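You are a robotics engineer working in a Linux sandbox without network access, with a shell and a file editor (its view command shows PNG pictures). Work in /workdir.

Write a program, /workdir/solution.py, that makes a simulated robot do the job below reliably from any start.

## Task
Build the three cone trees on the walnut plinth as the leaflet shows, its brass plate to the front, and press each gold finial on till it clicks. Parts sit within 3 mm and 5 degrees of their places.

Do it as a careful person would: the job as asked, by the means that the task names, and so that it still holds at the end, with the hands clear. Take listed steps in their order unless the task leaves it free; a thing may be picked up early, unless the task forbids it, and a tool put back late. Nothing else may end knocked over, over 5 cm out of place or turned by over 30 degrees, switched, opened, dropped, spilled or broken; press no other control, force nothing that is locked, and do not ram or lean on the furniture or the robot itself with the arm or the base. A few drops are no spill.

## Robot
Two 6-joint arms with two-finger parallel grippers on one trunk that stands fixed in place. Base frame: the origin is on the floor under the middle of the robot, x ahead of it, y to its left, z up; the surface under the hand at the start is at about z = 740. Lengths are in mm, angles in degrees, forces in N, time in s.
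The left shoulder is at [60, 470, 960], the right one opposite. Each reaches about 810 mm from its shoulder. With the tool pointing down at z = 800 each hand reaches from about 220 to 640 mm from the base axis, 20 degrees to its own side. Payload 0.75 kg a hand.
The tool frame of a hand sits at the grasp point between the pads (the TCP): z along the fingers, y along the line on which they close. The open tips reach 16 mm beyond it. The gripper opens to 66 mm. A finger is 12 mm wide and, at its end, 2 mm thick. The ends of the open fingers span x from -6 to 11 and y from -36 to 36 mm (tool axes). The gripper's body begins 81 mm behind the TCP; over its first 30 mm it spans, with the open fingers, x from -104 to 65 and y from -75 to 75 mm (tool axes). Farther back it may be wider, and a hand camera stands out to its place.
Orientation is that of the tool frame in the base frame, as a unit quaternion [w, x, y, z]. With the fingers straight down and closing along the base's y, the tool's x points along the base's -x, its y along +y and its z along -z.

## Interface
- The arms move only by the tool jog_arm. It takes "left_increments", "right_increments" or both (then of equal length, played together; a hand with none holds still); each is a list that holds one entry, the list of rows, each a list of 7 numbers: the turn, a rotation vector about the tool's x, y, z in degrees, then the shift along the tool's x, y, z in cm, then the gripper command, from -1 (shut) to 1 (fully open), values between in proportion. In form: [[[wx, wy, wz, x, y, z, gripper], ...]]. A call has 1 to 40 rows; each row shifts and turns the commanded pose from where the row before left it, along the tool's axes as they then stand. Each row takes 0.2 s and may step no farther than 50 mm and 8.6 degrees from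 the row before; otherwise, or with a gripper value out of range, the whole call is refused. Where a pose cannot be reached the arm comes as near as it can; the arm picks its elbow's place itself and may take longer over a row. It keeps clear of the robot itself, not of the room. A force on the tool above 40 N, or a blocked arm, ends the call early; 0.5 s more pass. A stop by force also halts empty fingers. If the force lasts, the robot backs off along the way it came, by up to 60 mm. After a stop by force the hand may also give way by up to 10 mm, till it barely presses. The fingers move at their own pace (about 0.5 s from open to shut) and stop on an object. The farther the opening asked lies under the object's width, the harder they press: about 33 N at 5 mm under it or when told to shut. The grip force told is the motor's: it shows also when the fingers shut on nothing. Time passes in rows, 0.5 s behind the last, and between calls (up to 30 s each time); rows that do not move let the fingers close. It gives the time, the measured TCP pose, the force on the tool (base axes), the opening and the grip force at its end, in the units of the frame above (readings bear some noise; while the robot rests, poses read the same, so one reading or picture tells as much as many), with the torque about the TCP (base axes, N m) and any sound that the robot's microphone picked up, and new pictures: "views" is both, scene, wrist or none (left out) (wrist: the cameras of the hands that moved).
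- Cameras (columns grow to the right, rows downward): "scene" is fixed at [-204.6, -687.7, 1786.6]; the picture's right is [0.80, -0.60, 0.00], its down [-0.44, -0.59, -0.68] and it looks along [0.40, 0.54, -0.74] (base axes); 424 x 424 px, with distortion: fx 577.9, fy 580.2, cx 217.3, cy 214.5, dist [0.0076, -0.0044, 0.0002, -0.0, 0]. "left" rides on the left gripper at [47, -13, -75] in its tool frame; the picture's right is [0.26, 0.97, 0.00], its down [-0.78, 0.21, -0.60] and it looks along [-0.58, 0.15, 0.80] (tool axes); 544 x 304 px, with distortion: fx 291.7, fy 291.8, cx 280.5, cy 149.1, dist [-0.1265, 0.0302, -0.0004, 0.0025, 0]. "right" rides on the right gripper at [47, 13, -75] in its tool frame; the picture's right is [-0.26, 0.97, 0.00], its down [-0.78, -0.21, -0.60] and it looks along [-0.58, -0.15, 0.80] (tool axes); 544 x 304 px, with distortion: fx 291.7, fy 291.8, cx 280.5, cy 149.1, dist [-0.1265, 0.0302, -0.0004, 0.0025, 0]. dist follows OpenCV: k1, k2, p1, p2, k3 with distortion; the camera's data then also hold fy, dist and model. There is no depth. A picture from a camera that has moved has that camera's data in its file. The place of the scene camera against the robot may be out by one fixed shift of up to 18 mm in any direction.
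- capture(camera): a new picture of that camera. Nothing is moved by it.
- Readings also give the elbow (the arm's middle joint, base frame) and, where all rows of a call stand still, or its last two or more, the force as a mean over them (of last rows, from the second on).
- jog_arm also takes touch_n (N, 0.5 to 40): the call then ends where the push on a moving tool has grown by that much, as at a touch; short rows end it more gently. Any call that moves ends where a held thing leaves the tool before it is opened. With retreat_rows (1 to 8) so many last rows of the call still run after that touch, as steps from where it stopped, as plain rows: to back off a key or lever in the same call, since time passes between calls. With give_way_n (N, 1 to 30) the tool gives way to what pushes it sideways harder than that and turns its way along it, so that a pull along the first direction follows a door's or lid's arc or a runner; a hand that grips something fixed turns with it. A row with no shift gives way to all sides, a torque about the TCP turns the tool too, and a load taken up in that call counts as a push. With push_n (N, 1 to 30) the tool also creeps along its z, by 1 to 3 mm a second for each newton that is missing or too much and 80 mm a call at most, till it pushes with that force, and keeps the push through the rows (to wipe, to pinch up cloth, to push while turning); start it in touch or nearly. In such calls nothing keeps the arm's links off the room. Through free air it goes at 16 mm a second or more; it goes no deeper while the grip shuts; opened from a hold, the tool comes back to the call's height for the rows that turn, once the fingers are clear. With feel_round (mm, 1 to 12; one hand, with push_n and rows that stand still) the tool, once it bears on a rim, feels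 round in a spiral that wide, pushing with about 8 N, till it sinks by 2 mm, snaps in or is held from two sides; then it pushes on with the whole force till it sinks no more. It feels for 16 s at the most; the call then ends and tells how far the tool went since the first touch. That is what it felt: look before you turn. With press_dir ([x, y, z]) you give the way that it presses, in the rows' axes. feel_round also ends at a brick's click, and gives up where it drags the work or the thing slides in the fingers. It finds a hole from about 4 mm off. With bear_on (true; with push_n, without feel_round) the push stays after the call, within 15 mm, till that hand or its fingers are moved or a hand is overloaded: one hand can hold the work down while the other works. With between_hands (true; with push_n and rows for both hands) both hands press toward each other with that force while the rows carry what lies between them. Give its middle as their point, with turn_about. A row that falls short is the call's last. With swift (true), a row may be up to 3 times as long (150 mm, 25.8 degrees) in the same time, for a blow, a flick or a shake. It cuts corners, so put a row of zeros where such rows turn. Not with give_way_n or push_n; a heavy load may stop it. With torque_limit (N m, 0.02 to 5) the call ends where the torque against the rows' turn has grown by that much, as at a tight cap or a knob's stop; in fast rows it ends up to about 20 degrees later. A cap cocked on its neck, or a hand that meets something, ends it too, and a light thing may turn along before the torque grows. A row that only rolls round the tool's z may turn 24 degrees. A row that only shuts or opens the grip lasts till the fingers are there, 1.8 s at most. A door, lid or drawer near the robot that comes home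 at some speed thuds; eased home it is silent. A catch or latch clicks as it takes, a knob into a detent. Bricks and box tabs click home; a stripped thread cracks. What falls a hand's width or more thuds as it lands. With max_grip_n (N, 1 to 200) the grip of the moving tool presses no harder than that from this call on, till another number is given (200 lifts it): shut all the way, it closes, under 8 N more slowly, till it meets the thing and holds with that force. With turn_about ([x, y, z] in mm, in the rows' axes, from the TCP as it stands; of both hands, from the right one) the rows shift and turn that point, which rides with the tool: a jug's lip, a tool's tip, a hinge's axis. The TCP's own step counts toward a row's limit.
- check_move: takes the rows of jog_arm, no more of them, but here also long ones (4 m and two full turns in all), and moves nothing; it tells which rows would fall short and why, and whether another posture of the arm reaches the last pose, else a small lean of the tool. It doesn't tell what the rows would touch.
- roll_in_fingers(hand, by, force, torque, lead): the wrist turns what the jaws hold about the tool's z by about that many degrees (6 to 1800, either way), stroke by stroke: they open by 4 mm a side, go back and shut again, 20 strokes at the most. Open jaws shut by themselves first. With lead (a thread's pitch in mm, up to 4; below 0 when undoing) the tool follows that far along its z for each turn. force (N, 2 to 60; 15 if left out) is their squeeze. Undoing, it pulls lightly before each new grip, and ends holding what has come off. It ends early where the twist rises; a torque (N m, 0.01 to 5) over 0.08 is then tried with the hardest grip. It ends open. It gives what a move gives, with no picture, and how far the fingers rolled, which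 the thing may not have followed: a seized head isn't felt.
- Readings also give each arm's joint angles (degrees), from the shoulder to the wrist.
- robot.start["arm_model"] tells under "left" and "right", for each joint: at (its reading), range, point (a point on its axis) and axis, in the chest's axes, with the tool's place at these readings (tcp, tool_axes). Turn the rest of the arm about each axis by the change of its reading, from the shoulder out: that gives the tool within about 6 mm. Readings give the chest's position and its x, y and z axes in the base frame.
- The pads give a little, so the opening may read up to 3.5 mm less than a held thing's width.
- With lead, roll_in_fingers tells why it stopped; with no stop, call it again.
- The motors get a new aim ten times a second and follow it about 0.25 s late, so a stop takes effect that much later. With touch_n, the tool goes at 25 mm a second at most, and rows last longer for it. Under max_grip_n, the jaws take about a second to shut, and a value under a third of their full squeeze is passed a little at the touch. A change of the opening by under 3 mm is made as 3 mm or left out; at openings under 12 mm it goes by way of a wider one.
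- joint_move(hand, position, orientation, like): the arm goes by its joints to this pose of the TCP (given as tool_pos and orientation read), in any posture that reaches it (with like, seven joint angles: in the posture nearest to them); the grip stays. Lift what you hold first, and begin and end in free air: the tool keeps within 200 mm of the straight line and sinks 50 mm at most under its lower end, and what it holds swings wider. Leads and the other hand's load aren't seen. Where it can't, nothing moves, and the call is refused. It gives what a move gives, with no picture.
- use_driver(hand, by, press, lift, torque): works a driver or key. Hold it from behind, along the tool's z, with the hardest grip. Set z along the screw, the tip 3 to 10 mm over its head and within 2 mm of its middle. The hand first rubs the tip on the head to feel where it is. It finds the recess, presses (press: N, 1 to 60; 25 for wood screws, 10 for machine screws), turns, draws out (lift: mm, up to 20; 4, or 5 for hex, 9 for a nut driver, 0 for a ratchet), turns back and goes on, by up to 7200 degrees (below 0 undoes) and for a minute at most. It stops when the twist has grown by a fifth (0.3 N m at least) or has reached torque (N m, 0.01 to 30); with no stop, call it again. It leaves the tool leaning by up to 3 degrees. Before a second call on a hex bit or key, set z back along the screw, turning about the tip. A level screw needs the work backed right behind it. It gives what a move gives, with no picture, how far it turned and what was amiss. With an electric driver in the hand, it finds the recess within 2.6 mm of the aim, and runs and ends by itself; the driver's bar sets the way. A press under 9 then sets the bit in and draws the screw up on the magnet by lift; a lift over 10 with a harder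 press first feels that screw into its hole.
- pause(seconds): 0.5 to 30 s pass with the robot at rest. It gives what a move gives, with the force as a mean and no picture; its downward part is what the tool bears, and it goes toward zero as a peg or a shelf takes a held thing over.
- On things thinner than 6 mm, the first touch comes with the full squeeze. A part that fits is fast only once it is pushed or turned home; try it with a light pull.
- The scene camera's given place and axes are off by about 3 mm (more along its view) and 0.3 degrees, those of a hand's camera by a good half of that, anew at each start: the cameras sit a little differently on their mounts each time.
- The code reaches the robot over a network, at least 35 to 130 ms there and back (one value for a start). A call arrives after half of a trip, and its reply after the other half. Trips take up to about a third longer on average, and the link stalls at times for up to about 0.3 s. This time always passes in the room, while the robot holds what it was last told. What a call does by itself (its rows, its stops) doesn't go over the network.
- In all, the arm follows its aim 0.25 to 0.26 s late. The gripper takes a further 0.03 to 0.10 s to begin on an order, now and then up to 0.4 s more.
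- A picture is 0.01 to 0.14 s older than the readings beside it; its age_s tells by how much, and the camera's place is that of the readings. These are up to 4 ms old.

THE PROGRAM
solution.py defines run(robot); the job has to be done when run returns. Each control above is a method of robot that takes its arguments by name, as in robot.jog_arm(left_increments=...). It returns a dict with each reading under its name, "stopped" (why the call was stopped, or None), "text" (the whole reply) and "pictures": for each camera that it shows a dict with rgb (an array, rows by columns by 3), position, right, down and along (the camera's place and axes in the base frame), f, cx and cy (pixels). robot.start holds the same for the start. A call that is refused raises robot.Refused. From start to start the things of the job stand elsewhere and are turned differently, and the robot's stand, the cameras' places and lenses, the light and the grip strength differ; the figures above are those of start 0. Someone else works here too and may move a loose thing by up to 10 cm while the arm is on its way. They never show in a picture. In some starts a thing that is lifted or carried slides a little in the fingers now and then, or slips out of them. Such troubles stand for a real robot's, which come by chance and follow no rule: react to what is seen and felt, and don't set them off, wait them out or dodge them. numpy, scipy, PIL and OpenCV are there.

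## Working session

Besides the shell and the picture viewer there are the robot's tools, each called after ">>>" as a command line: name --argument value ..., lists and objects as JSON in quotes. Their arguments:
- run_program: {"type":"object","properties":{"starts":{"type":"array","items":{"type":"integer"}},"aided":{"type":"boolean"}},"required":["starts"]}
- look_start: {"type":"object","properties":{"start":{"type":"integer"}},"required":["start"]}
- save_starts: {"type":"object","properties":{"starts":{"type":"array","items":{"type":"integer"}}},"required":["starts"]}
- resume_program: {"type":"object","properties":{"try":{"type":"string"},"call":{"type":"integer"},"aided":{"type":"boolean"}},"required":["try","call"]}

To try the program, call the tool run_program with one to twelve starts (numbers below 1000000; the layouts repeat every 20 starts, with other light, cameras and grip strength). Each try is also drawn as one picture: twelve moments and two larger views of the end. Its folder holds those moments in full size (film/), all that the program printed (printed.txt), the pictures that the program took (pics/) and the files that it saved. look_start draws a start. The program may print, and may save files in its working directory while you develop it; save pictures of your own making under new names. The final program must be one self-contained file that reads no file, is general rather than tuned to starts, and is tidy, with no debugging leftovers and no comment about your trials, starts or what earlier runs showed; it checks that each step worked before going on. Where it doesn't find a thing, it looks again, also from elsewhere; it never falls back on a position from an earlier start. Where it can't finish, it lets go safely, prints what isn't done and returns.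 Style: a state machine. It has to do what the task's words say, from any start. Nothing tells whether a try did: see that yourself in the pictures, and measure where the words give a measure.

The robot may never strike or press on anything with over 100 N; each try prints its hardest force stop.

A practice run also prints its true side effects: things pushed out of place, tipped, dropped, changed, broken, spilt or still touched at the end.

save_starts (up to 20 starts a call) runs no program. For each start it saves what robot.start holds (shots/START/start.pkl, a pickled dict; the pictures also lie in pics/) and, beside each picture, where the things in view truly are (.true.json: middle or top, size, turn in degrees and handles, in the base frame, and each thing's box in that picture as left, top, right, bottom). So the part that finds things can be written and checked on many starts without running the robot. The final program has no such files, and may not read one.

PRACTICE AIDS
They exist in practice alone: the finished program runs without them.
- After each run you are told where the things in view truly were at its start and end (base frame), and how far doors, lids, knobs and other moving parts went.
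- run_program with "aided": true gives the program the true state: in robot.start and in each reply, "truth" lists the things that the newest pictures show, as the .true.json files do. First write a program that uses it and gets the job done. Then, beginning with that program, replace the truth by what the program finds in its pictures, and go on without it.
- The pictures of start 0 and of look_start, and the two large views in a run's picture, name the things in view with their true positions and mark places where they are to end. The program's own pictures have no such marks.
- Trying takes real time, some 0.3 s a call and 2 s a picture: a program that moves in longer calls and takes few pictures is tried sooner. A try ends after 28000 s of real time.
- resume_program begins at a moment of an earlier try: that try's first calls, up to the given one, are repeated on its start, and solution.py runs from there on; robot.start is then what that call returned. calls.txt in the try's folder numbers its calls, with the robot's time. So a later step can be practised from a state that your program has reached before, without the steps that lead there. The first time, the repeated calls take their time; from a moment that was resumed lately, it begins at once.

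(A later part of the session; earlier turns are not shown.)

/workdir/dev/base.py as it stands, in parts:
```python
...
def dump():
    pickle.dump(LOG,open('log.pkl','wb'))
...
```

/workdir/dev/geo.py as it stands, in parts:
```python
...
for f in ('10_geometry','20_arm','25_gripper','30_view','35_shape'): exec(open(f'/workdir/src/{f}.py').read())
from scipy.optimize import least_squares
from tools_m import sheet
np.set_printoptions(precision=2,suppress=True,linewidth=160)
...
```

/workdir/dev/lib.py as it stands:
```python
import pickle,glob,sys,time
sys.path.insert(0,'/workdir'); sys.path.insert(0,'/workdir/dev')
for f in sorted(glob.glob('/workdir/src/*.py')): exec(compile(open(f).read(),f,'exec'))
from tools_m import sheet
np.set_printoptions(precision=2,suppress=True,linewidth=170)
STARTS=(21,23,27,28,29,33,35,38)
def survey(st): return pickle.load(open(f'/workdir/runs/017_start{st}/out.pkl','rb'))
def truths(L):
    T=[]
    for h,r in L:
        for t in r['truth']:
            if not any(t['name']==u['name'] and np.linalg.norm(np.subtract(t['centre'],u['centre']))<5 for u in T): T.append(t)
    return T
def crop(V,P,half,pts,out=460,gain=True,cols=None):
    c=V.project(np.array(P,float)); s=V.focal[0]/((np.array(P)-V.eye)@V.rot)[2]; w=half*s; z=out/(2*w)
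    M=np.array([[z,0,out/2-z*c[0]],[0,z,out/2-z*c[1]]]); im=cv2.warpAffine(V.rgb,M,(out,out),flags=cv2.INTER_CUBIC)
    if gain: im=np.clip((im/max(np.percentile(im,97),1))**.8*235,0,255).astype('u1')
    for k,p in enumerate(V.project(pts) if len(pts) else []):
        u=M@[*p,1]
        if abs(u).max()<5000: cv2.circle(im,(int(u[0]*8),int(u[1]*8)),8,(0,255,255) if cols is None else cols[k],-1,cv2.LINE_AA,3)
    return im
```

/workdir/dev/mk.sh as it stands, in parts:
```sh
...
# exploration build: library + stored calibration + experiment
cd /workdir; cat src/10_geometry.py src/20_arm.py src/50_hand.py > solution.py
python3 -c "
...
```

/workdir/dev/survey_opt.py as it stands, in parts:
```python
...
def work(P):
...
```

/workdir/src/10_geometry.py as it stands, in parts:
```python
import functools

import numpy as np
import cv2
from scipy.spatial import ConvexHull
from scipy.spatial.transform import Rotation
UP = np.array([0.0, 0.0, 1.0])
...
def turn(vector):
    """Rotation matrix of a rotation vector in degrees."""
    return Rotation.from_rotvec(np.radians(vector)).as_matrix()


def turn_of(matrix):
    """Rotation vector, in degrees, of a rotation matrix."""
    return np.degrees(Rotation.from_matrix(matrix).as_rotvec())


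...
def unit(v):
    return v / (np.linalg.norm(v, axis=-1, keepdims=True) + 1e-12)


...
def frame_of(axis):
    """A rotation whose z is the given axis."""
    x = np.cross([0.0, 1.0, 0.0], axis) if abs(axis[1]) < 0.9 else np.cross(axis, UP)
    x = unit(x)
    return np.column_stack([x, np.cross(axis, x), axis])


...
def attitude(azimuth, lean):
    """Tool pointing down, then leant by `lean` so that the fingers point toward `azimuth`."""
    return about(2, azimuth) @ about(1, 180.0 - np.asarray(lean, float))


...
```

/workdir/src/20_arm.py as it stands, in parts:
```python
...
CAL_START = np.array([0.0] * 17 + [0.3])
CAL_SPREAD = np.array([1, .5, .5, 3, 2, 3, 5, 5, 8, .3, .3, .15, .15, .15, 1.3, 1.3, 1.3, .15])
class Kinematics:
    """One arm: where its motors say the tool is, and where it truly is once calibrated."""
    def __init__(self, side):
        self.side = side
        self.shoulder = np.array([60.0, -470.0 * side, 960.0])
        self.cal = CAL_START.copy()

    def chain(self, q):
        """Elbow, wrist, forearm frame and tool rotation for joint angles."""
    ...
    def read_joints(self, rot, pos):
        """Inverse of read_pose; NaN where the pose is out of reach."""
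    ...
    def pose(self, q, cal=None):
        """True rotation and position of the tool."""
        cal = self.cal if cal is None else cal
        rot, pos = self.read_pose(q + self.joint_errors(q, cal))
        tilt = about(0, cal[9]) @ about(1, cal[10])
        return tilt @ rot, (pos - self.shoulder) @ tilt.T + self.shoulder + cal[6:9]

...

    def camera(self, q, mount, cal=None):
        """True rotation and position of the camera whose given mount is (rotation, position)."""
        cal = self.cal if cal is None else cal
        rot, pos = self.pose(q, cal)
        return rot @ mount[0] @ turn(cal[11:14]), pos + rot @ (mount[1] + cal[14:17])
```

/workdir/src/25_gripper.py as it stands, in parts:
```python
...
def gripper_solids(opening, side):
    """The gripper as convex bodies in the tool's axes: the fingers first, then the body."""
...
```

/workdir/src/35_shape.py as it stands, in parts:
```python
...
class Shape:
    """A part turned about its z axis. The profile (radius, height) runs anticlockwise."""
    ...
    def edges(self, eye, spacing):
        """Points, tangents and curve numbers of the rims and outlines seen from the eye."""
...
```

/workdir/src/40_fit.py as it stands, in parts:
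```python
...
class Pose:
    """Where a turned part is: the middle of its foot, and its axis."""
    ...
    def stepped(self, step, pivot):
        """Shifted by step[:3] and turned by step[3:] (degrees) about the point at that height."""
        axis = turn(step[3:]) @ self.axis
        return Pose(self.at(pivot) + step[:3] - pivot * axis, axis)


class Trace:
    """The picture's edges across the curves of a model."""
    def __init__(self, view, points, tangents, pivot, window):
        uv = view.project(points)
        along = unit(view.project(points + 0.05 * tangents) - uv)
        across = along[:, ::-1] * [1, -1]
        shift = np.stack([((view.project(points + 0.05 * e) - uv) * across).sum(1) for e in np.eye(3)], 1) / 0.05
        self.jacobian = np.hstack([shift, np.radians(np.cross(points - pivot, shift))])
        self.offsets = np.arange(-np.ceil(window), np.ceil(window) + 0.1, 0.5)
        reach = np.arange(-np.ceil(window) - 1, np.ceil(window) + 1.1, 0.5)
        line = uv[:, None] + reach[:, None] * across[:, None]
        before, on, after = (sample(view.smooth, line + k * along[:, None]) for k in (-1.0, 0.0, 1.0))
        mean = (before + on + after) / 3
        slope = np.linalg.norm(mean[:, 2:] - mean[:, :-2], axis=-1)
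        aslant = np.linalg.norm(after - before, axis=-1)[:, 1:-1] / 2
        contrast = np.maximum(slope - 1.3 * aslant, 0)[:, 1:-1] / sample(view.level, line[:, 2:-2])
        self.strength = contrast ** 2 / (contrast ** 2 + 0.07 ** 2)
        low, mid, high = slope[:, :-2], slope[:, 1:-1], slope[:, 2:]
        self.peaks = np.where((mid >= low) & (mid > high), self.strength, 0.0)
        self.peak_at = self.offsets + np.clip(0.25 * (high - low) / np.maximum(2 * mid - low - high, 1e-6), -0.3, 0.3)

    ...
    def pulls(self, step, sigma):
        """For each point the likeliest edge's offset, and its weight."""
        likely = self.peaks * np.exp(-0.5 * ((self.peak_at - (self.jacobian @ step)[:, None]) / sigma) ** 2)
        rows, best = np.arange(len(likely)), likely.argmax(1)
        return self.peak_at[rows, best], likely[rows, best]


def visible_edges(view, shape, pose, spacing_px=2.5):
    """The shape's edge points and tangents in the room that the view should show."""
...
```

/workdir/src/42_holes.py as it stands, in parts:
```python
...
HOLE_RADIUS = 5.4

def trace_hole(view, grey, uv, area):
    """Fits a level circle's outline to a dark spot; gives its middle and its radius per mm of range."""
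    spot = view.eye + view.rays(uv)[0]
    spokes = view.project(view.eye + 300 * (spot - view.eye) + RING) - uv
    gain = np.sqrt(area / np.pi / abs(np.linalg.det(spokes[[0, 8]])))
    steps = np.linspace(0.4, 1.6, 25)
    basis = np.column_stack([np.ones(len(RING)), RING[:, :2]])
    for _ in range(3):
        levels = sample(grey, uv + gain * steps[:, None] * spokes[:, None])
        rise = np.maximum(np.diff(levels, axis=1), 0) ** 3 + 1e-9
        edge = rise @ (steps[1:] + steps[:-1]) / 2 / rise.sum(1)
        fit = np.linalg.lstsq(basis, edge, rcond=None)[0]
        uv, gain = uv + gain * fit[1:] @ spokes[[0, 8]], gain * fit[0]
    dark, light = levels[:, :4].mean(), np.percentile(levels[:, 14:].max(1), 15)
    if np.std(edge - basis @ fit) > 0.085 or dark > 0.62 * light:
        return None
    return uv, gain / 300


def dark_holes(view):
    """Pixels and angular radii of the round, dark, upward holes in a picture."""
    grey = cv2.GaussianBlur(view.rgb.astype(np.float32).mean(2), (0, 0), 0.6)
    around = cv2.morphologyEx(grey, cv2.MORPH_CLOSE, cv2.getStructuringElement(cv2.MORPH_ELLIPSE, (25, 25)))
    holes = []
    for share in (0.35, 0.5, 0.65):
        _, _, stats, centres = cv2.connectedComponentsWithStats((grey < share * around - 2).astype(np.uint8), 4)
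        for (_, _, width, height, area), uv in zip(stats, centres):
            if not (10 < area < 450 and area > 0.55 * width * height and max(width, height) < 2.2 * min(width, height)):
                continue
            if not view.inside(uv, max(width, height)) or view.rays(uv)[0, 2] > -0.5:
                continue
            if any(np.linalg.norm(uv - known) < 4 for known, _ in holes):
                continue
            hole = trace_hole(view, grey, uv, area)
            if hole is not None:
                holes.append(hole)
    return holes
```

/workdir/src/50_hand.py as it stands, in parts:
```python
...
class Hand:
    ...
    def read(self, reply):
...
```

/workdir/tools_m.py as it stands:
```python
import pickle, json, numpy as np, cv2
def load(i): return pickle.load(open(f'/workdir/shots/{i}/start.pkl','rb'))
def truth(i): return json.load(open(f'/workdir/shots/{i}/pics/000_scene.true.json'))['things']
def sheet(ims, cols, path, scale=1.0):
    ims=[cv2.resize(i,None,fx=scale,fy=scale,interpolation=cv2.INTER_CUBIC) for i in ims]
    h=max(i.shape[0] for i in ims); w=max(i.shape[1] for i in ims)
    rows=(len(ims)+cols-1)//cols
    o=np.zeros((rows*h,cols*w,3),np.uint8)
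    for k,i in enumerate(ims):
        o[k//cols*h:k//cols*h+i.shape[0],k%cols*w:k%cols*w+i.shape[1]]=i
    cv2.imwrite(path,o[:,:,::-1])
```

```bash
cd /workdir && python3 - <<'E'
import re
s=open('src/20_arm.py').read()
s=s.replace('''        self.cal = CAL_START.copy()
''','''        self.cal = CAL_START.copy()
        self.mount = None
''')
s=s[:s.index('    def camera(self')]+'''    def lens(self, cal=None):
        """True rotation and position of the camera in the tool's axes."""
        cal = self.cal if cal is None else cal
        return self.mount[0] @ turn(cal[11:14]), self.mount[1] + cal[14:17]

    def camera(self, q, cal=None):
        """True rotation and position of the camera."""
        (rot, pos), (lens_rot, lens_pos) = self.pose(q, cal), self.lens(cal)
        return rot @ lens_rot, pos + rot @ lens_pos

    def joints_of(self, view):
        """The joint angles at which a picture was taken, from its camera's given place."""
        rot = view.rot @ self.mount[0].T
        return self.read_joints(rot, view.eye - rot @ self.mount[1])
'''
open('src/20_arm.py','w').write(s)
s=open('src/30_view.py').read()
s=s.replace('''        self.smooth = cv2.GaussianBlur(self.rgb.astype(np.float32), (0, 0), 0.7)
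        self.level = cv2.GaussianBlur(self.smooth.mean(2), (0, 0), 2.5) + 25.0
''','''        self.light = cv2.GaussianBlur((self.rgb.astype(np.float32) / 255) ** GAMMA, (0, 0), 0.6)
        self.grey = self.light.mean(2)
        self.level = cv2.GaussianBlur(self.grey, (0, 0), 2.5) + 0.012
''').replace('''def sample(image''','''GAMMA = 2.2


def sample(image''')
open('src/30_view.py','w').write(s)
s=open('src/42_holes.py').read()
s=s.replace('def trace_hole(view, grey, uv, area)','def trace_hole(view, uv, area)').replace('sample(grey, uv','sample(view.grey, uv').replace('trace_hole(view, grey,','trace_hole(view,')
s=s.replace('dark > 0.62 * light','dark > 0.45 * light')
s=s.replace('''    grey = cv2.GaussianBlur(view.rgb.astype(np.float32).mean(2), (0, 0), 0.6)
    around = cv2.morphologyEx(grey,''','''    around = cv2.morphologyEx(view.grey,''').replace('(0.35, 0.5, 0.65)','(0.15, 0.3, 0.45)').replace('(grey < share * around - 2)','(view.grey < share * around - 0.001)')
open('src/42_holes.py','w').write(s)
s=open('src/10_geometry.py').read()
s=s.replace('from scipy.spatial import ConvexHull','from scipy.optimize import least_squares\nfrom scipy.spatial import ConvexHull').replace('import functools\n','import functools\nimport itertools\n')
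open('src/10_geometry.py','w').write(s)
E
cat > src/44_calibrate.py <<'E'


# ----------------------------------------------------------------------------- calibration

PLINTH_TOP = 774.0
HOLE_PITCH = 105.0
HOLE_LEVELS = np.array([766.0, PLINTH_TOP, 780.0, 826.0, 846.0, 866.0])


class Trouble(Exception):
    """A step did not work."""


class Calibration:
    """Finds the arms' errors from holes that show in several pictures (bundle adjustment)."""

    def __init__(self, views):
        self.views = views
        self.kins = list(dict.fromkeys(view.kin for view in views))
        found = [(i, uv, size) for i, view in enumerate(views) for uv, size in dark_holes(view)]
        self.owner = np.array([i for i, _, _ in found], int)
        self.size = np.array([size for _, _, size in found])
        self.local = np.array([views[i].rays(uv)[0] @ views[i].rot for i, uv, _ in found]).reshape(-1, 3)
        self.arm = np.array([self.kins.index(views[i].kin) for i in self.owner], int)
        self.q = np.array([views[i].q for i in self.owner]).reshape(-1, 6)

    def sight_lines(self, cals):
        rots, eyes = np.zeros((len(self.q), 3, 3)), np.zeros((len(self.q), 3))
        for arm, (kin, cal) in enumerate(zip(self.kins, cals)):
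            mine = self.arm == arm
            rots[mine], eyes[mine] = kin.camera(self.q[mine], cal)
        return rots, eyes, (rots @ self.local[..., None])[..., 0]

    def rough_wrist(self, arm):
        """Tries wrist errors on a grid and keeps those under which the most holes coincide."""
        kin, mine = self.kins[arm], self.arm == arm
        apart = self.owner[mine][:, None] != self.owner[mine]
        best = -1.0
        for wrist in itertools.product(np.arange(-9, 9.1, 1.5), np.arange(-6, 6.1, 1.5), np.arange(-9, 9.1, 3)):
            cal = CAL_START.copy()
            cal[3:6] = wrist
            rots, eyes = kin.camera(self.q[mine], cal)
            rays = (rots @ self.local[mine][..., None])[..., 0]
            spots = eyes + rays * ((PLINTH_TOP - eyes[:, 2]) / rays[:, 2])[:, None]
            score = (np.exp(-((spots[:, None] - spots) ** 2).sum(-1) / (2 * 9.0 ** 2)) * apart).sum()
            if score > best:
                best, kin.cal = score, cal

    def gather(self, use, levels, within):
        """Groups sightings into holes: a list of (place, sighting numbers)."""
        _, eyes, rays = self.sight_lines([kin.cal for kin in self.kins])
        ranges = (np.array(levels)[:, None] - eyes[:, 2]) / rays[:, 2]
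        places = (eyes + ranges[..., None] * rays)[:, use].reshape(-1, 3)
        towards = places[:, None] - eyes
        radius = np.linalg.norm(towards, axis=-1) * self.size
        miss = np.linalg.norm(np.cross(towards, rays), axis=-1)
        near = np.exp(-0.5 * (miss / within) ** 2) * (miss < 2 * within) * (np.abs(radius - HOLE_RADIUS) < 1.2) * use
        holes = []
        while len(places):
            best = near.sum(1).argmax()
            members = np.flatnonzero(near[best])
            if len(members) < 3:
                break
            holes.append((places[best], members))
            near[:, members] = 0
        return holes

    def adjust(self, holes, firmness):
        """Fits the arms' errors and the holes' places; firmness is each height's spread."""
        members = np.concatenate([members for _, members in holes])
        which = np.repeat(np.arange(len(holes)), [len(members) for _, members in holes])
        guess = np.array([place for place, _ in holes])
        count = len(CAL_START) * len(self.kins)

        def misses(x):
            cals, places = x[:count].reshape(len(self.kins), -1), x[count:].reshape(-1, 3)
            rots, eyes, _ = self.sight_lines(cals)
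            seen = unit(((places[which] - eyes[members])[:, None] @ rots[members])[:, 0])
            sights = (seen - self.local[members]).ravel() / 0.0008
            heights = (places[:, 2] - guess[:, 2]) / firmness
            doubtful = np.concatenate([sights, heights])
            return np.concatenate([np.sign(doubtful) * np.sqrt(4 * np.log1p(doubtful ** 2 / 4)),
                                   ((cals - CAL_START) / CAL_SPREAD).ravel()])

        start = np.concatenate([kin.cal for kin in self.kins] + [guess.ravel()])
        x = least_squares(misses, start, x_scale="jac", max_nfev=40, ftol=1e-4).x
        for kin, cal in zip(self.kins, x[:count].reshape(len(self.kins), -1)):
            kin.cal = cal
        return [(place, members) for place, (_, members) in zip(x[count:].reshape(-1, 3), holes)]

    def solve(self):
        """Calibrates both arms; returns the holes' places, the plinth's three first."""
        rows, others = [], []
        for arm in range(len(self.kins)):
            self.rough_wrist(arm)
            for within in (8.0, 4.0):
                holes = self.gather(self.arm == arm, [PLINTH_TOP], within)
                if len(holes) < 3:
                    raise Trouble("too few holes were seen")
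                holes = self.adjust(holes, 8.0)
            row = plinth_row([place for place, _ in holes])
            rows.append([holes[i] for i in row])
            others += [hole for i, hole in enumerate(holes) if i not in row]
        plinth = [(np.mean([place for place, _ in same], 0) * [1, 1, 0] + PLINTH_TOP * UP,
                   np.concatenate([members for _, members in same])) for same in zip(*rows)]
        self.adjust(plinth + others, np.array([0.1] * 3 + [20.0] * len(others)))
        for within, firmness in ((1.5, 2.0), (0.7, 0.3)):
            holes = self.adjust(self.gather(self.arm >= 0, HOLE_LEVELS, within), firmness)
        for view in self.views:
            view.place()
        places = [place for place, _ in holes]
        row = plinth_row(places)
        return [places[i] for i in row] + [place for i, place in enumerate(places) if i not in row]


def plinth_row(places):
    """Numbers of the three holes that lie as the plinth's do, from right to left."""
    def misfit(row):
        a, b, c = (places[i] for i in row)
        return np.linalg.norm(a + c - 2 * b) + abs(np.linalg.norm(c - a) - 2 * HOLE_PITCH) / 2 + abs(c[2] - a[2])

    order = sorted((i for i, place in enumerate(places) if abs(place[2] - PLINTH_TOP) < 20), key=lambda i: places[i][1])
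    row = min(itertools.combinations(order, 3), key=misfit, default=None)
    if row is None or misfit(row) > 10:
        raise Trouble("the plinth was not found")
    return list(row)
E
cat >> src/30_view.py <<'E'


class HandView(View):
    """A picture of a hand's camera, placed by the arm's calibration."""

    def __init__(self, picture, kin, opening):
        super().__init__(picture)
        self.kin, self.q, self.opening = kin, kin.joints_of(self), opening
        self.place()

    def place(self):
        self.rot, self.eye = self.kin.camera(self.q)
        self.tool = self.kin.pose(self.q)
        self.screens = [(*self.tool, gripper_solids(round(self.opening), self.kin.side)[:2])]
E
cat >> dev/lib.py <<'E'
def nominal_mounts():
    from tools_m import load
    out={}
    for h in ('left','right'):
        Rs=[];ps=[]
        for i in range(20):
            s=load(i); w,x,y,z=s[h+'_orientation']; R=Rotation.from_quat([x,y,z,w]).as_matrix(); V=View(s['pictures'][h]); Rs.append(R.T@V.rot); ps.append(R.T@(V.eye-s[h+'_tool_pos']))
        out[h]=(Rotation.from_matrix(Rs).mean().as_matrix(),np.mean(ps,0))
    return out
import os
if not os.path.exists('/workdir/tmp/mounts.pkl'): pickle.dump(nominal_mounts(),open('/workdir/tmp/mounts.pkl','wb'))
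MOUNTS=pickle.load(open('/workdir/tmp/mounts.pkl','rb'))
def survey_views(st,cal=None):
    L=survey(st); K={h:Kinematics(1 if h=='right' else -1) for h in MOUNTS}
    for h in K:
        K[h].mount=MOUNTS[h]
        if cal is not None: K[h].cal=cal[h]
    return [HandView(r['pictures'][h],K[h],66) for h,r in L],K,truths(L)
E
cat > dev/t4.py <<'E'
exec(open('/workdir/dev/lib.py').read())
CALS={}
for st in STARTS:
    V,K,T=survey_views(st); t=time.time(); C=Calibration(V); P=C.solve(); dt=time.time()-t
    H=C.gather(C.arm>=0,HOLE_LEVELS,.7)
    A=[];B=[]
    for p in P[3:]:
        c=[np.array([*t['centre'][:2],t['foot_top_z'][1]]) for t in T if t['tilt']==0 and np.hypot(*(p[:2]-t['centre'][:2]))<22 and abs(p[2]-t['foot_top_z'][1])<10]
        if c: A.append(p);B.append(c[0])
    A=np.array(A);B=np.array(B); d=A-B; X=np.zeros((len(A),2,3)); X[:,0,0]=1;X[:,1,1]=1;X[:,0,2]=-B[:,1];X[:,1,2]=B[:,0]-400
    g=np.linalg.lstsq(X.reshape(-1,3),d[:,:2].ravel(),rcond=None)[0]
    print(st,'%.1fs'%dt,'n',len(C.q),sum(len(m) for _,m in H),'holes',len(P),len(A),'gauge',g[:2],'%.2f'%np.degrees(g[2]),'res',np.abs(d[:,:2]-X@g).max(0),'dz',d[:,2],'pitch',np.linalg.norm(np.diff(P[:3],axis=0),axis=1))
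    for h in K: print('    ',h[0],K[h].cal)
    CALS[st]={h:K[h].cal for h in K}; CALS[st]['holes']=P; CALS[st]['gauge']=g
pickle.dump(CALS,open('/workdir/tmp/cals.pkl','wb'))
E
python3 dev/t4.py
```

```text
21 3.6s n 119 106 holes 12 9 gauge [6.87 0.65] 0.53 res [0.19 0.28] dz [ 0.02 -0.23  0.06 -0.39  0.22 -0.03  0.08 -0.04  0.09] pitch [105.03 104.96]
     l [-1.48  0.08  0.6   2.91 -0.08  1.02  4.96  0.4   2.11 -0.23 -0.39 -0.08  0.11  0.06  0.4   1.05 -0.5   0.16]
     r [ 1.77  0.29 -0.87 -3.98 -3.6  -0.59 -4.96 -0.4   0.14 -0.06  0.12  0.09  0.06  0.06  0.97 -0.89  0.49  0.23]
23 3.0s n 119 104 holes 12 9 gauge [5.08 0.2 ] 0.10 res [0.16 0.22] dz [-0.24 -0.22  0.18  0.17  0.12 -0.24 -0.07  0.04  0.03] pitch [104.93 105.02]
     l [ 0.14  0.47 -0.27 -0.5  -0.87  1.83  0.19  0.15  0.82 -0.04 -0.28 -0.04 -0.03 -0.04  0.63  0.84 -0.18  0.14]
     r [ 0.26  0.15 -0.5  -0.49 -1.24  4.05 -0.18 -0.15 -1.64  0.25  0.11 -0.13 -0.1  -0.03 -1.69 -2.6   2.43 -0.02]
27 3.6s n 120 101 holes 12 7 gauge [7.88 1.68] 0.03 res [0.14 0.22] dz [-0.22  0.19 -0.01 -0.01  0.05  0.37  0.27] pitch [105.03 105.06]
     l [ 1.24 -0.01 -0.42 -4.49 -1.68 -2.01 -0.83 -2.63  0.97  0.47  0.08  0.03 -0.08 -0.05 -0.91  0.28 -0.87  0.33]
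     r [ 0.7   0.23 -0.69 -2.12 -1.13 -0.05  0.83  2.63 -0.55  0.05 -0.03 -0.11  0.01  0.02 -1.16 -1.22 -1.2   0.31]
28 3.3s n 121 108 holes 12 9 gauge [-1.43 -4.62] -0.48 res [0.18 0.27] dz [-0.13  0.07 -0.32  0.2   0.16  0.1   0.2  -0.31  0.03] pitch [104.81 104.91]
     l [-1.1  -0.15 -0.4   4.98  0.05 -1.29  0.83  2.68  1.39 -0.42  0.34 -0.07  0.07  0.07 -1.27 -0.1  -0.48  0.26]
     r [-0.56  0.02 -0.14  0.47  1.53 -1.22 -0.83 -2.68  1.65 -0.06 -0.08  0.12  0.07  0.05  1.99  0.24 -2.52  0.42]
29 3.1s n 121 109 holes 12 9 gauge [0.85 2.  ] 0.22 res [0.23 0.13] dz [-0.26  0.12  0.09 -0.44 -0.14  0.08  0.19  0.12  0.14] pitch [104.9  105.03]
     l [-0.24  0.19 -0.03  0.1   0.34 -1.91  0.15  0.8   1.67 -0.04 -0.16 -0.18 -0.01 -0.03 -0.74  2.47  0.23  0.25]
     r [-0.15 -0.21 -0.3   1.17 -0.5   4.6  -0.14 -0.8  -0.07  0.27  0.35 -0.01  0.05  0.05 -1.91 -0.69  1.57  0.13]
33 3.0s n 113 95 holes 12 9 gauge [-2.63  0.04] -0.06 res [0.24 0.32] dz [-0.24 -0.1   0.03  0.27 -0.22  0.03  0.06  0.07 -0.01] pitch [104.83 104.83]
     l [ 0.57  0.02 -0.2  -1.63  0.73  2.02 -1.1  -0.31  0.78 -0.03  0.07 -0.03  0.11  0.06 -0.29  0.66  0.9   0.17]
     r [-0.16 -0.05 -0.45  0.37  1.87  1.17  1.1   0.31 -0.43  0.14  0.25 -0.03 -0.05 -0.03 -1.8  -0.87  0.41  0.13]
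35 3.5s n 126 114 holes 13 9 gauge [-3.93  1.85] 0.11 res [0.12 0.28] dz [-0.15 -0.14  0.01 -0.18  0.05 -0.    0.23  0.21  0.04] pitch [104.87 104.92]
     l [ 1.01  0.21  0.38 -3.57  0.41 -0.79 -1.43 -1.09  1.73  0.19 -0.29 -0.01  0.21  0.14 -1.06  1.38  2.31  0.06]
     r [ 0.07 -0.31 -0.14  0.14  1.59 -3.01  1.44  1.09  0.03  0.15  0.49  0.04 -0.08 -0.05 -2.79 -2.51  3.67  0.08]
38 3.3s n 127 109 holes 12 9 gauge [ 0.02 -3.85] -0.24 res [0.36 0.3 ] dz [-0.01  0.04 -0.24  0.17 -0.15 -0.08 -0.01 -0.07  0.19] pitch [105.05 105.01]
     l [-0.29 -0.08 -0.09  1.68  0.06  1.75  1.76 -0.07  0.78 -0.13  0.1  -0.21  0.23  0.13 -0.93  2.59  1.47  0.11]
     r [ 0.87  0.2   0.09 -3.43 -0.33 -2.42 -1.75  0.07  1.35 -0.1  -0.17 -0.08 -0.04 -0.04 -1.47 -0.5   1.27  0.2 ]
```

```bash
cd /workdir && cat > dev/t5.py <<'E'
exec(open('/workdir/dev/lib.py').read())
CALS=pickle.load(open('/workdir/tmp/cals.pkl','rb')); ims=[]
for st in (21,35,28):
    V,K,T=survey_views(st,CALS[st])
    for h in K:
        vs=[v for v in V if v.kin is K[h]]; v=vs[0]
        v.rgb=(np.mean([(x.rgb/255.)**2.2 for x in vs],0)**(1/2.2)*255).astype('u1'); v.rot,v.eye=K[h].lens()
        for s in (1,-1):
            pts=np.array([[x,s*y,z] for x,y,z in ((-1,33,16.5),(8,33,16.5),(-1,35,16.5),(8,35,16.5),(-8,33,0),(12,33,0),(-8,42,0),(12,42,0))])
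            ims.append(crop(v,[3,s*35,8],16,pts,out=400))
sheet(ims,4,'/workdir/tmp/a.png')
E
python3 dev/t5.py
```

```text
(no output)
```

View /workdir/tmp/a.png

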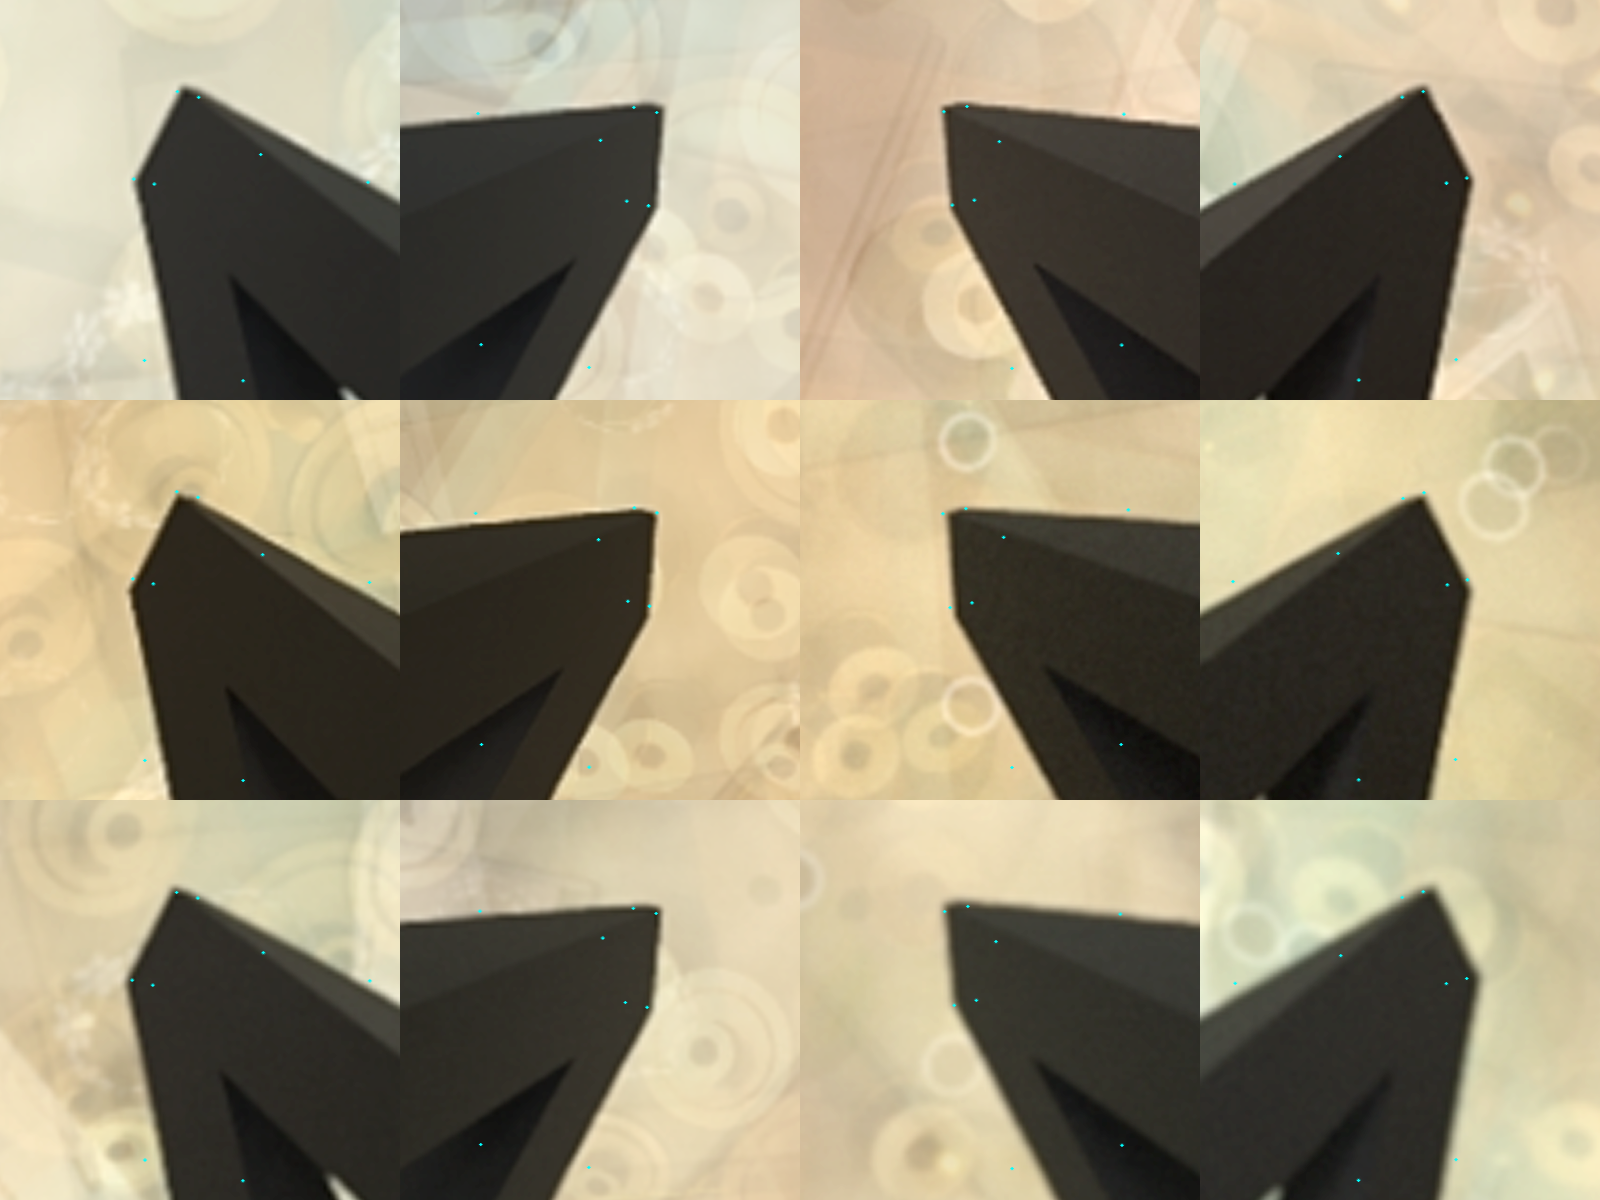

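```bash
cd /workdir
ls runs/015_start0/pics/*.png runs/016_start0/pics/*.png | tr '\n' ' '; python3 - <<'E'
import cv2,glob,sys
sys.path.insert(0,'/workdir')
from tools_m import sheet
fs=[f for r in ('015','016') for f in sorted(glob.glob(f'/workdir/runs/{r}_start0/pics/*.png')) if '000_' not in f and 'scene' not in f]
ims=[]
for f in fs:
    im=cv2.imread(f)[:,:,::-1].copy(); cv2.putText(im,f[14:17]+' '+f.split('/')[-1],(5,20),0,.7,(255,0,0),2); ims.append(im)
sheet(ims,5,'/workdir/tmp/a.png',.6)
E
```

```text
runs/015_start0/pics/000_left.png runs/015_start0/pics/000_right.png runs/015_start0/pics/000_scene.png runs/015_start0/pics/015_right.png runs/015_start0/pics/040_left.png runs/015_start0/pics/044_left.png runs/015_start0/pics/059_right.png runs/015_start0/pics/063_right.png runs/015_start0/pics/071_right.png runs/015_start0/pics/072_left.png runs/016_start0/pics/000_left.png runs/016_start0/pics/000_right.png runs/016_start0/pics/000_scene.png runs/016_start0/pics/013_right.png runs/016_start0/pics/017_right.png runs/016_start0/pics/025_right.png runs/016_start0/pics/026_left.png runs/016_start0/pics/046_right.png runs/016_start0/pics/047_left.png runs/016_start0/pics/051_right.png runs/016_start0/pics/052_left.png runs/016_start0/pics/069_right.png runs/016_start0/pics/072_right.png runs/016_start0/pics/075_left.png runs/016_start0/pics/091_left.png runs/016_start0/pics/092_right.png runs/016_start0/pics/096_right.png runs/016_start0/pics/112_left.png runs/016_start0/pics/116_left.png 
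```

View /workdir/tmp/a.png

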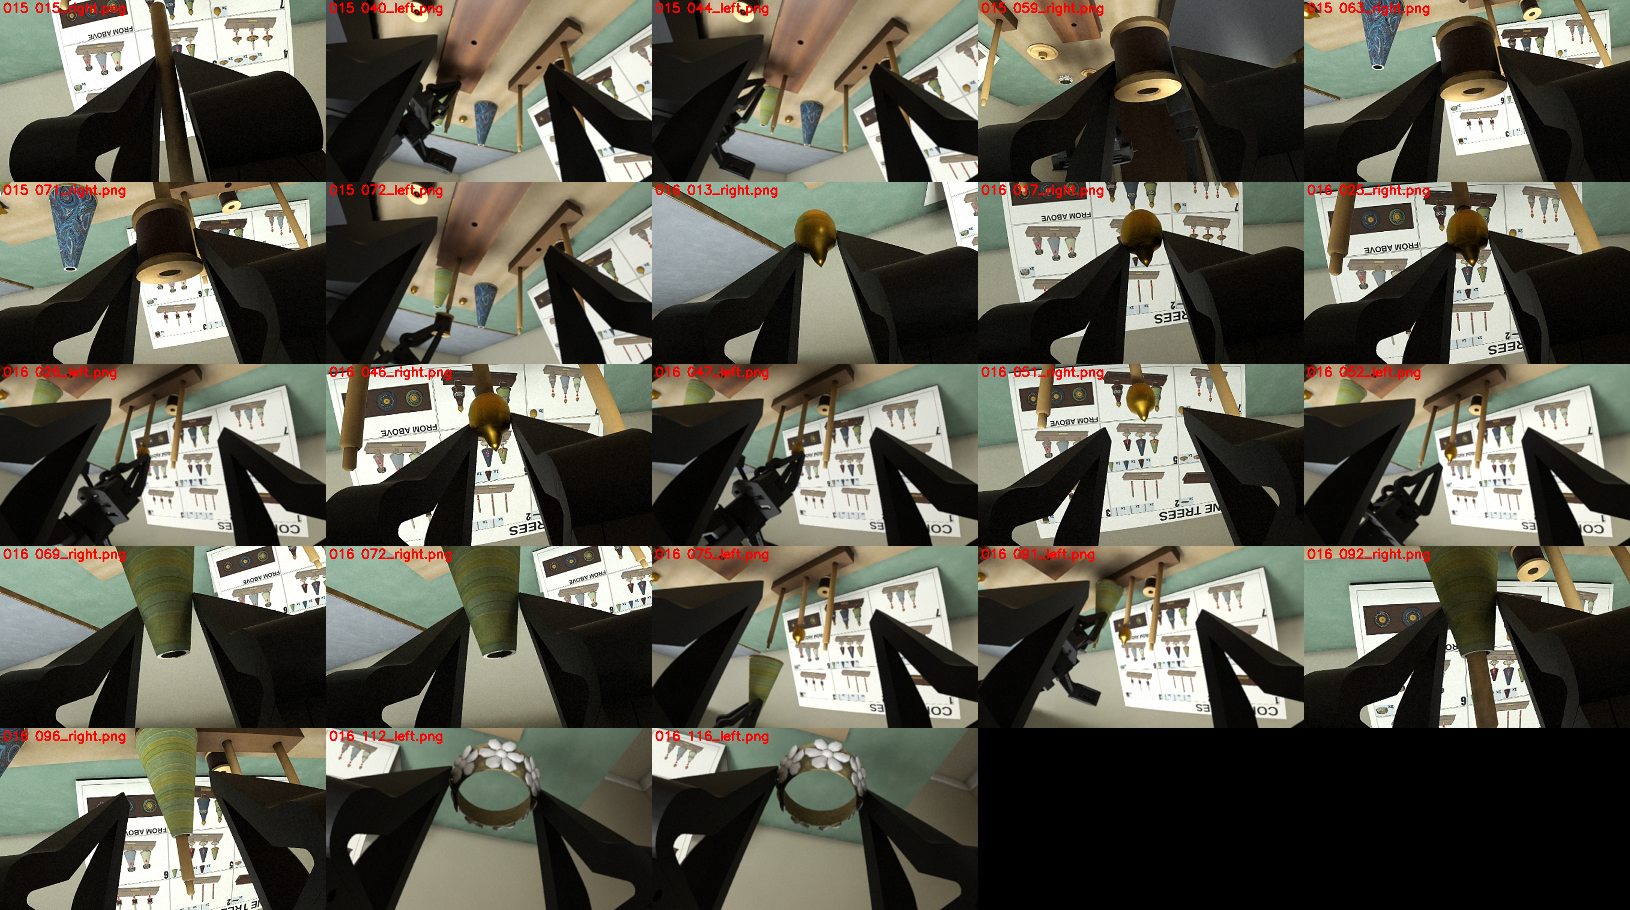

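```bash
cd /workdir && python3 - <<'E'
s=open('src/40_fit.py').read()
s=s.replace('sample(view.smooth, line','sample(view.light, line').replace('0.07 ** 2','0.15 ** 2')
s+='''

def traces_of(shape, pose, views, pivot, spread):
    """A trace for each view that shows the shape, as wide as the spread calls for."""
    traces = []
    for view in views:
        middle = pose.at(shape.height / 2)
        scale = view.focal[0] / np.linalg.norm(middle - view.eye)
        if view.inside(view.project(middle), -scale * max(shape.radius, shape.height / 2)):
            points, tangents, _ = visible_edges(view, shape, pose)
            play = spread[:3].max() + np.radians(spread[3:].max()) * max(shape.radius, shape.height - pivot, pivot)
            if len(points) >= 8:
                traces.append(Trace(view, points, tangents, pose.at(pivot), min(3 + 2.5 * play * scale, 80)))
    return traces


def fit_pose(shape, guess, views, spread, pivot=0.0):
    """Lays a shape on the pictures' edges. Gives its pose and the share of its edges found.

    spread is how far the guess may be off: three shifts, and three turns about the point at
    the pivot's height."""
    spread = np.array(spread, float) + 1e-3
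    traces = traces_of(shape, guess, views, pivot, spread)
    count = sum(len(trace.jacobian) for trace in traces)
    if count < 20:
        return guess, 0.0
    noise = np.random.default_rng(0).normal(size=(1200, 6)) * spread
    best = np.zeros((1, 6))
    for width in (1.2, 0.4, 0.15, 0.06):
        steps = np.vstack([best, np.resize(best, noise.shape) + width * noise])
        scores = sum(trace.scores(steps) for trace in traces) / count - 0.006 * ((steps / spread) ** 2).sum(1)
        best = steps[np.argsort(-scores)[:12]]
    total = best[0]
    for sigmas in ((2.0, 1.4, 1.0), (1.0, 0.8, 0.8)):
        traces = traces_of(shape, guess.stepped(total, pivot), views, pivot, np.zeros(6))
        if not traces:
            return guess, 0.0
        jacobian, step = np.vstack([trace.jacobian for trace in traces]), np.zeros(6)
        for sigma in sigmas:
            offsets, weights = np.hstack([trace.pulls(step, sigma) for trace in traces])
            weighed = jacobian.T * weights
            step = np.linalg.solve(weighed @ jacobian + np.diag(spread ** -2), weighed @ offsets - total / spread ** 2)
        total = total + step
    return guess.stepped(total, pivot), float(weights.mean())
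'''
open('src/40_fit.py','w').write(s)
s=open('src/30_view.py').read()
s+='''
    def from_tool(self):
        """The same picture, placed in the tool's axes."""
        view = copy.copy(self)
        view.rot, view.eye = self.kin.lens()
        view.screens = [(np.eye(3), np.zeros(3), self.screens[0][2])]
        return view
'''
open('src/30_view.py','w').write(s)
s=open('src/10_geometry.py').read()
s=s.replace('import functools\n','import copy\nimport functools\n')
open('src/10_geometry.py','w').write(s)
E
cat > src/37_parts.py <<'E'


# ----------------------------------------------------------------------------- the parts

def rod_shape(length):
    return Shape([(0, 0), (3.7, 0), (4.95, 1.3), (4.95, length - 13), (4.2, length - 12.3), (3.1, length - 12.3),
                  (3.1, length - 1.2), (2.1, length), (0, length)], smooth=(1, 2, 4, 6))


def disc_shape(radius):
    return Shape([(5.25, 0), (radius, 0), (radius, 3.2), (radius - 6, 3.2), (radius - 7.5, 8), (11, 8), (11, 20),
                  (5.25, 20)])


def cone_shape(radius, height):
    return Shape([(radius - 2, 0), (radius, 0), (8.6, height), (5.8, height)])


SPOOL = Shape([(5.3, 0), (17, 0), (17, 3), (15.3, 3), (15.3, 31), (17, 31), (17, 34), (5.3, 34)])
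COLLAR = Shape([(23, 0), (25, 0), (20.3, 20), (18.8, 20)])
FINIAL = Shape([(3.2, 0), (7, 0), (9.7, 3), (11.1, 6.5), (11.5, 10.5), (11, 14.5), (9.2, 18.3), (4.6, 23.1), (0, 30.6)],
               smooth=range(1, 8))
E
cat > dev/t6.py <<'E'
exec(open('/workdir/dev/lib.py').read())
import json
C=pickle.load(open('/workdir/tmp/cal0.pkl','rb')); K={}
for h in C: K[h]=Kinematics(1 if h=='right' else -1); K[h].cal,K[h].mount=C[h]
def pic(run,name,op):
    p=json.load(open(f'/workdir/runs/{run}_start0/pics/{name}.json')); p['rgb']=cv2.imread(f'/workdir/runs/{run}_start0/pics/{name}.png')[:,:,::-1]
    return HandView(p,K[name[4:]],op)
def held(lean,G,zt):
    ax=attitude(0,lean).T@UP; return Pose(np.array([3,0,zt])-G*ax,ax)
ims=[]
def show(S,P,V,at,half):
    ims.append(crop(V,P.at(at),half,visible_edges(V,S,P,5)[0],out=400)[::-1,::-1])
if __name__=='__main__':
  for S,run,names,op,lean,G,zt,at,half in ((rod_shape(151.5),'015',['015_right'],9,35,50,5,20,30),(SPOOL,'015',['059_right'],33,35,24,5,17,28),(SPOOL,'015',['063_right'],33,35,24,5,17,28),(SPOOL,'015',['071_right'],33,35,24,5,17,28),
    (FINIAL,'016',['013_right'],22,35,11,9,15,20),(FINIAL,'016',['017_right'],22,35,11,9,15,20),(FINIAL,'016',['046_right'],22,35,11,9,15,20),(cone_shape(32.5,100),'016',['069_right'],31,35,80,8,75,35),(cone_shape(32.5,100),'016',['092_right'],31,35,80,8,75,35),(COLLAR,'016',['112_left'],50,10,11,9,10,35)):
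    V=[pic(run,n,op).from_tool() for n in names]; g=held(lean,G,zt); t=time.time()
    P,s=fit_pose(S,g,V,[3,.7,3,.7,3,.7],G); print(names,'%.2f'%s,P.at(G)-g.at(G),turn_of(frame_of(P.axis)@frame_of(g.axis).T),'%.2fs'%(time.time()-t)); show(S,P,V[0],at,half)
  V=[pic('016','025_right',22),pic('016','046_right',22)]; S=rod_shape(171.5)
  P,s=fit_pose(S,Pose([490,-80,746]),V[:1],[1,1,.3,1,1,0]); print(s,P.foot,P.at(171.5)); show(S,P,V[0],158,18)
  V=pic('016','051_right',45); P,s=fit_pose(FINIAL,Pose([490,-10,885.5]),[V],[3,3,1,1,1,0]); print(s,P.foot,P.axis); show(FINIAL,P,V,15,20)
  sheet(ims,4,'/workdir/tmp/a.png')
E
python3 dev/t6.py
```

```text
['015_right'] 0.76 [ 0.81  0.16 -0.39] [-0.25 -3.22  0.16] 0.01s
['059_right'] 0.65 [-1.59  0.02  0.35] [-0.03  0.25  0.02] 0.03s
['063_right'] 0.63 [-1.54  0.03  0.31] [-0.08  0.26  0.06] 0.03s
['071_right'] 0.60 [-1.52  0.02  0.28] [-0.07  0.26  0.05] 0.03s
['013_right'] 0.68 [7.41 0.35 4.89] [-0.    2.09  0.  ] 0.04s
['017_right'] 0.64 [7.46 0.38 4.81] [-0.11  2.22  0.08] 0.01s
['046_right'] 0.62 [7.08 0.44 3.72] [ 0.29  3.68 -0.22] 0.01s
['069_right'] 0.76 [-3.58 -0.17  1.27] [ 0.2  -0.73 -0.14] 0.02s
['092_right'] 0.58 [-3.3  -0.16  1.22] [ 0.11 -0.14 -0.07] 0.02s
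['112_left'] 0.32 [ 0.49 -0.31 -2.53] [-0.57  0.09  0.1 ] 0.02s
0.4839082108573788 [490.02 -79.95 745.97] [490.6  -80.27 917.47]
0.7359719716904244 [495.98  -6.89 888.42] [0.01 0.   1.  ]
```

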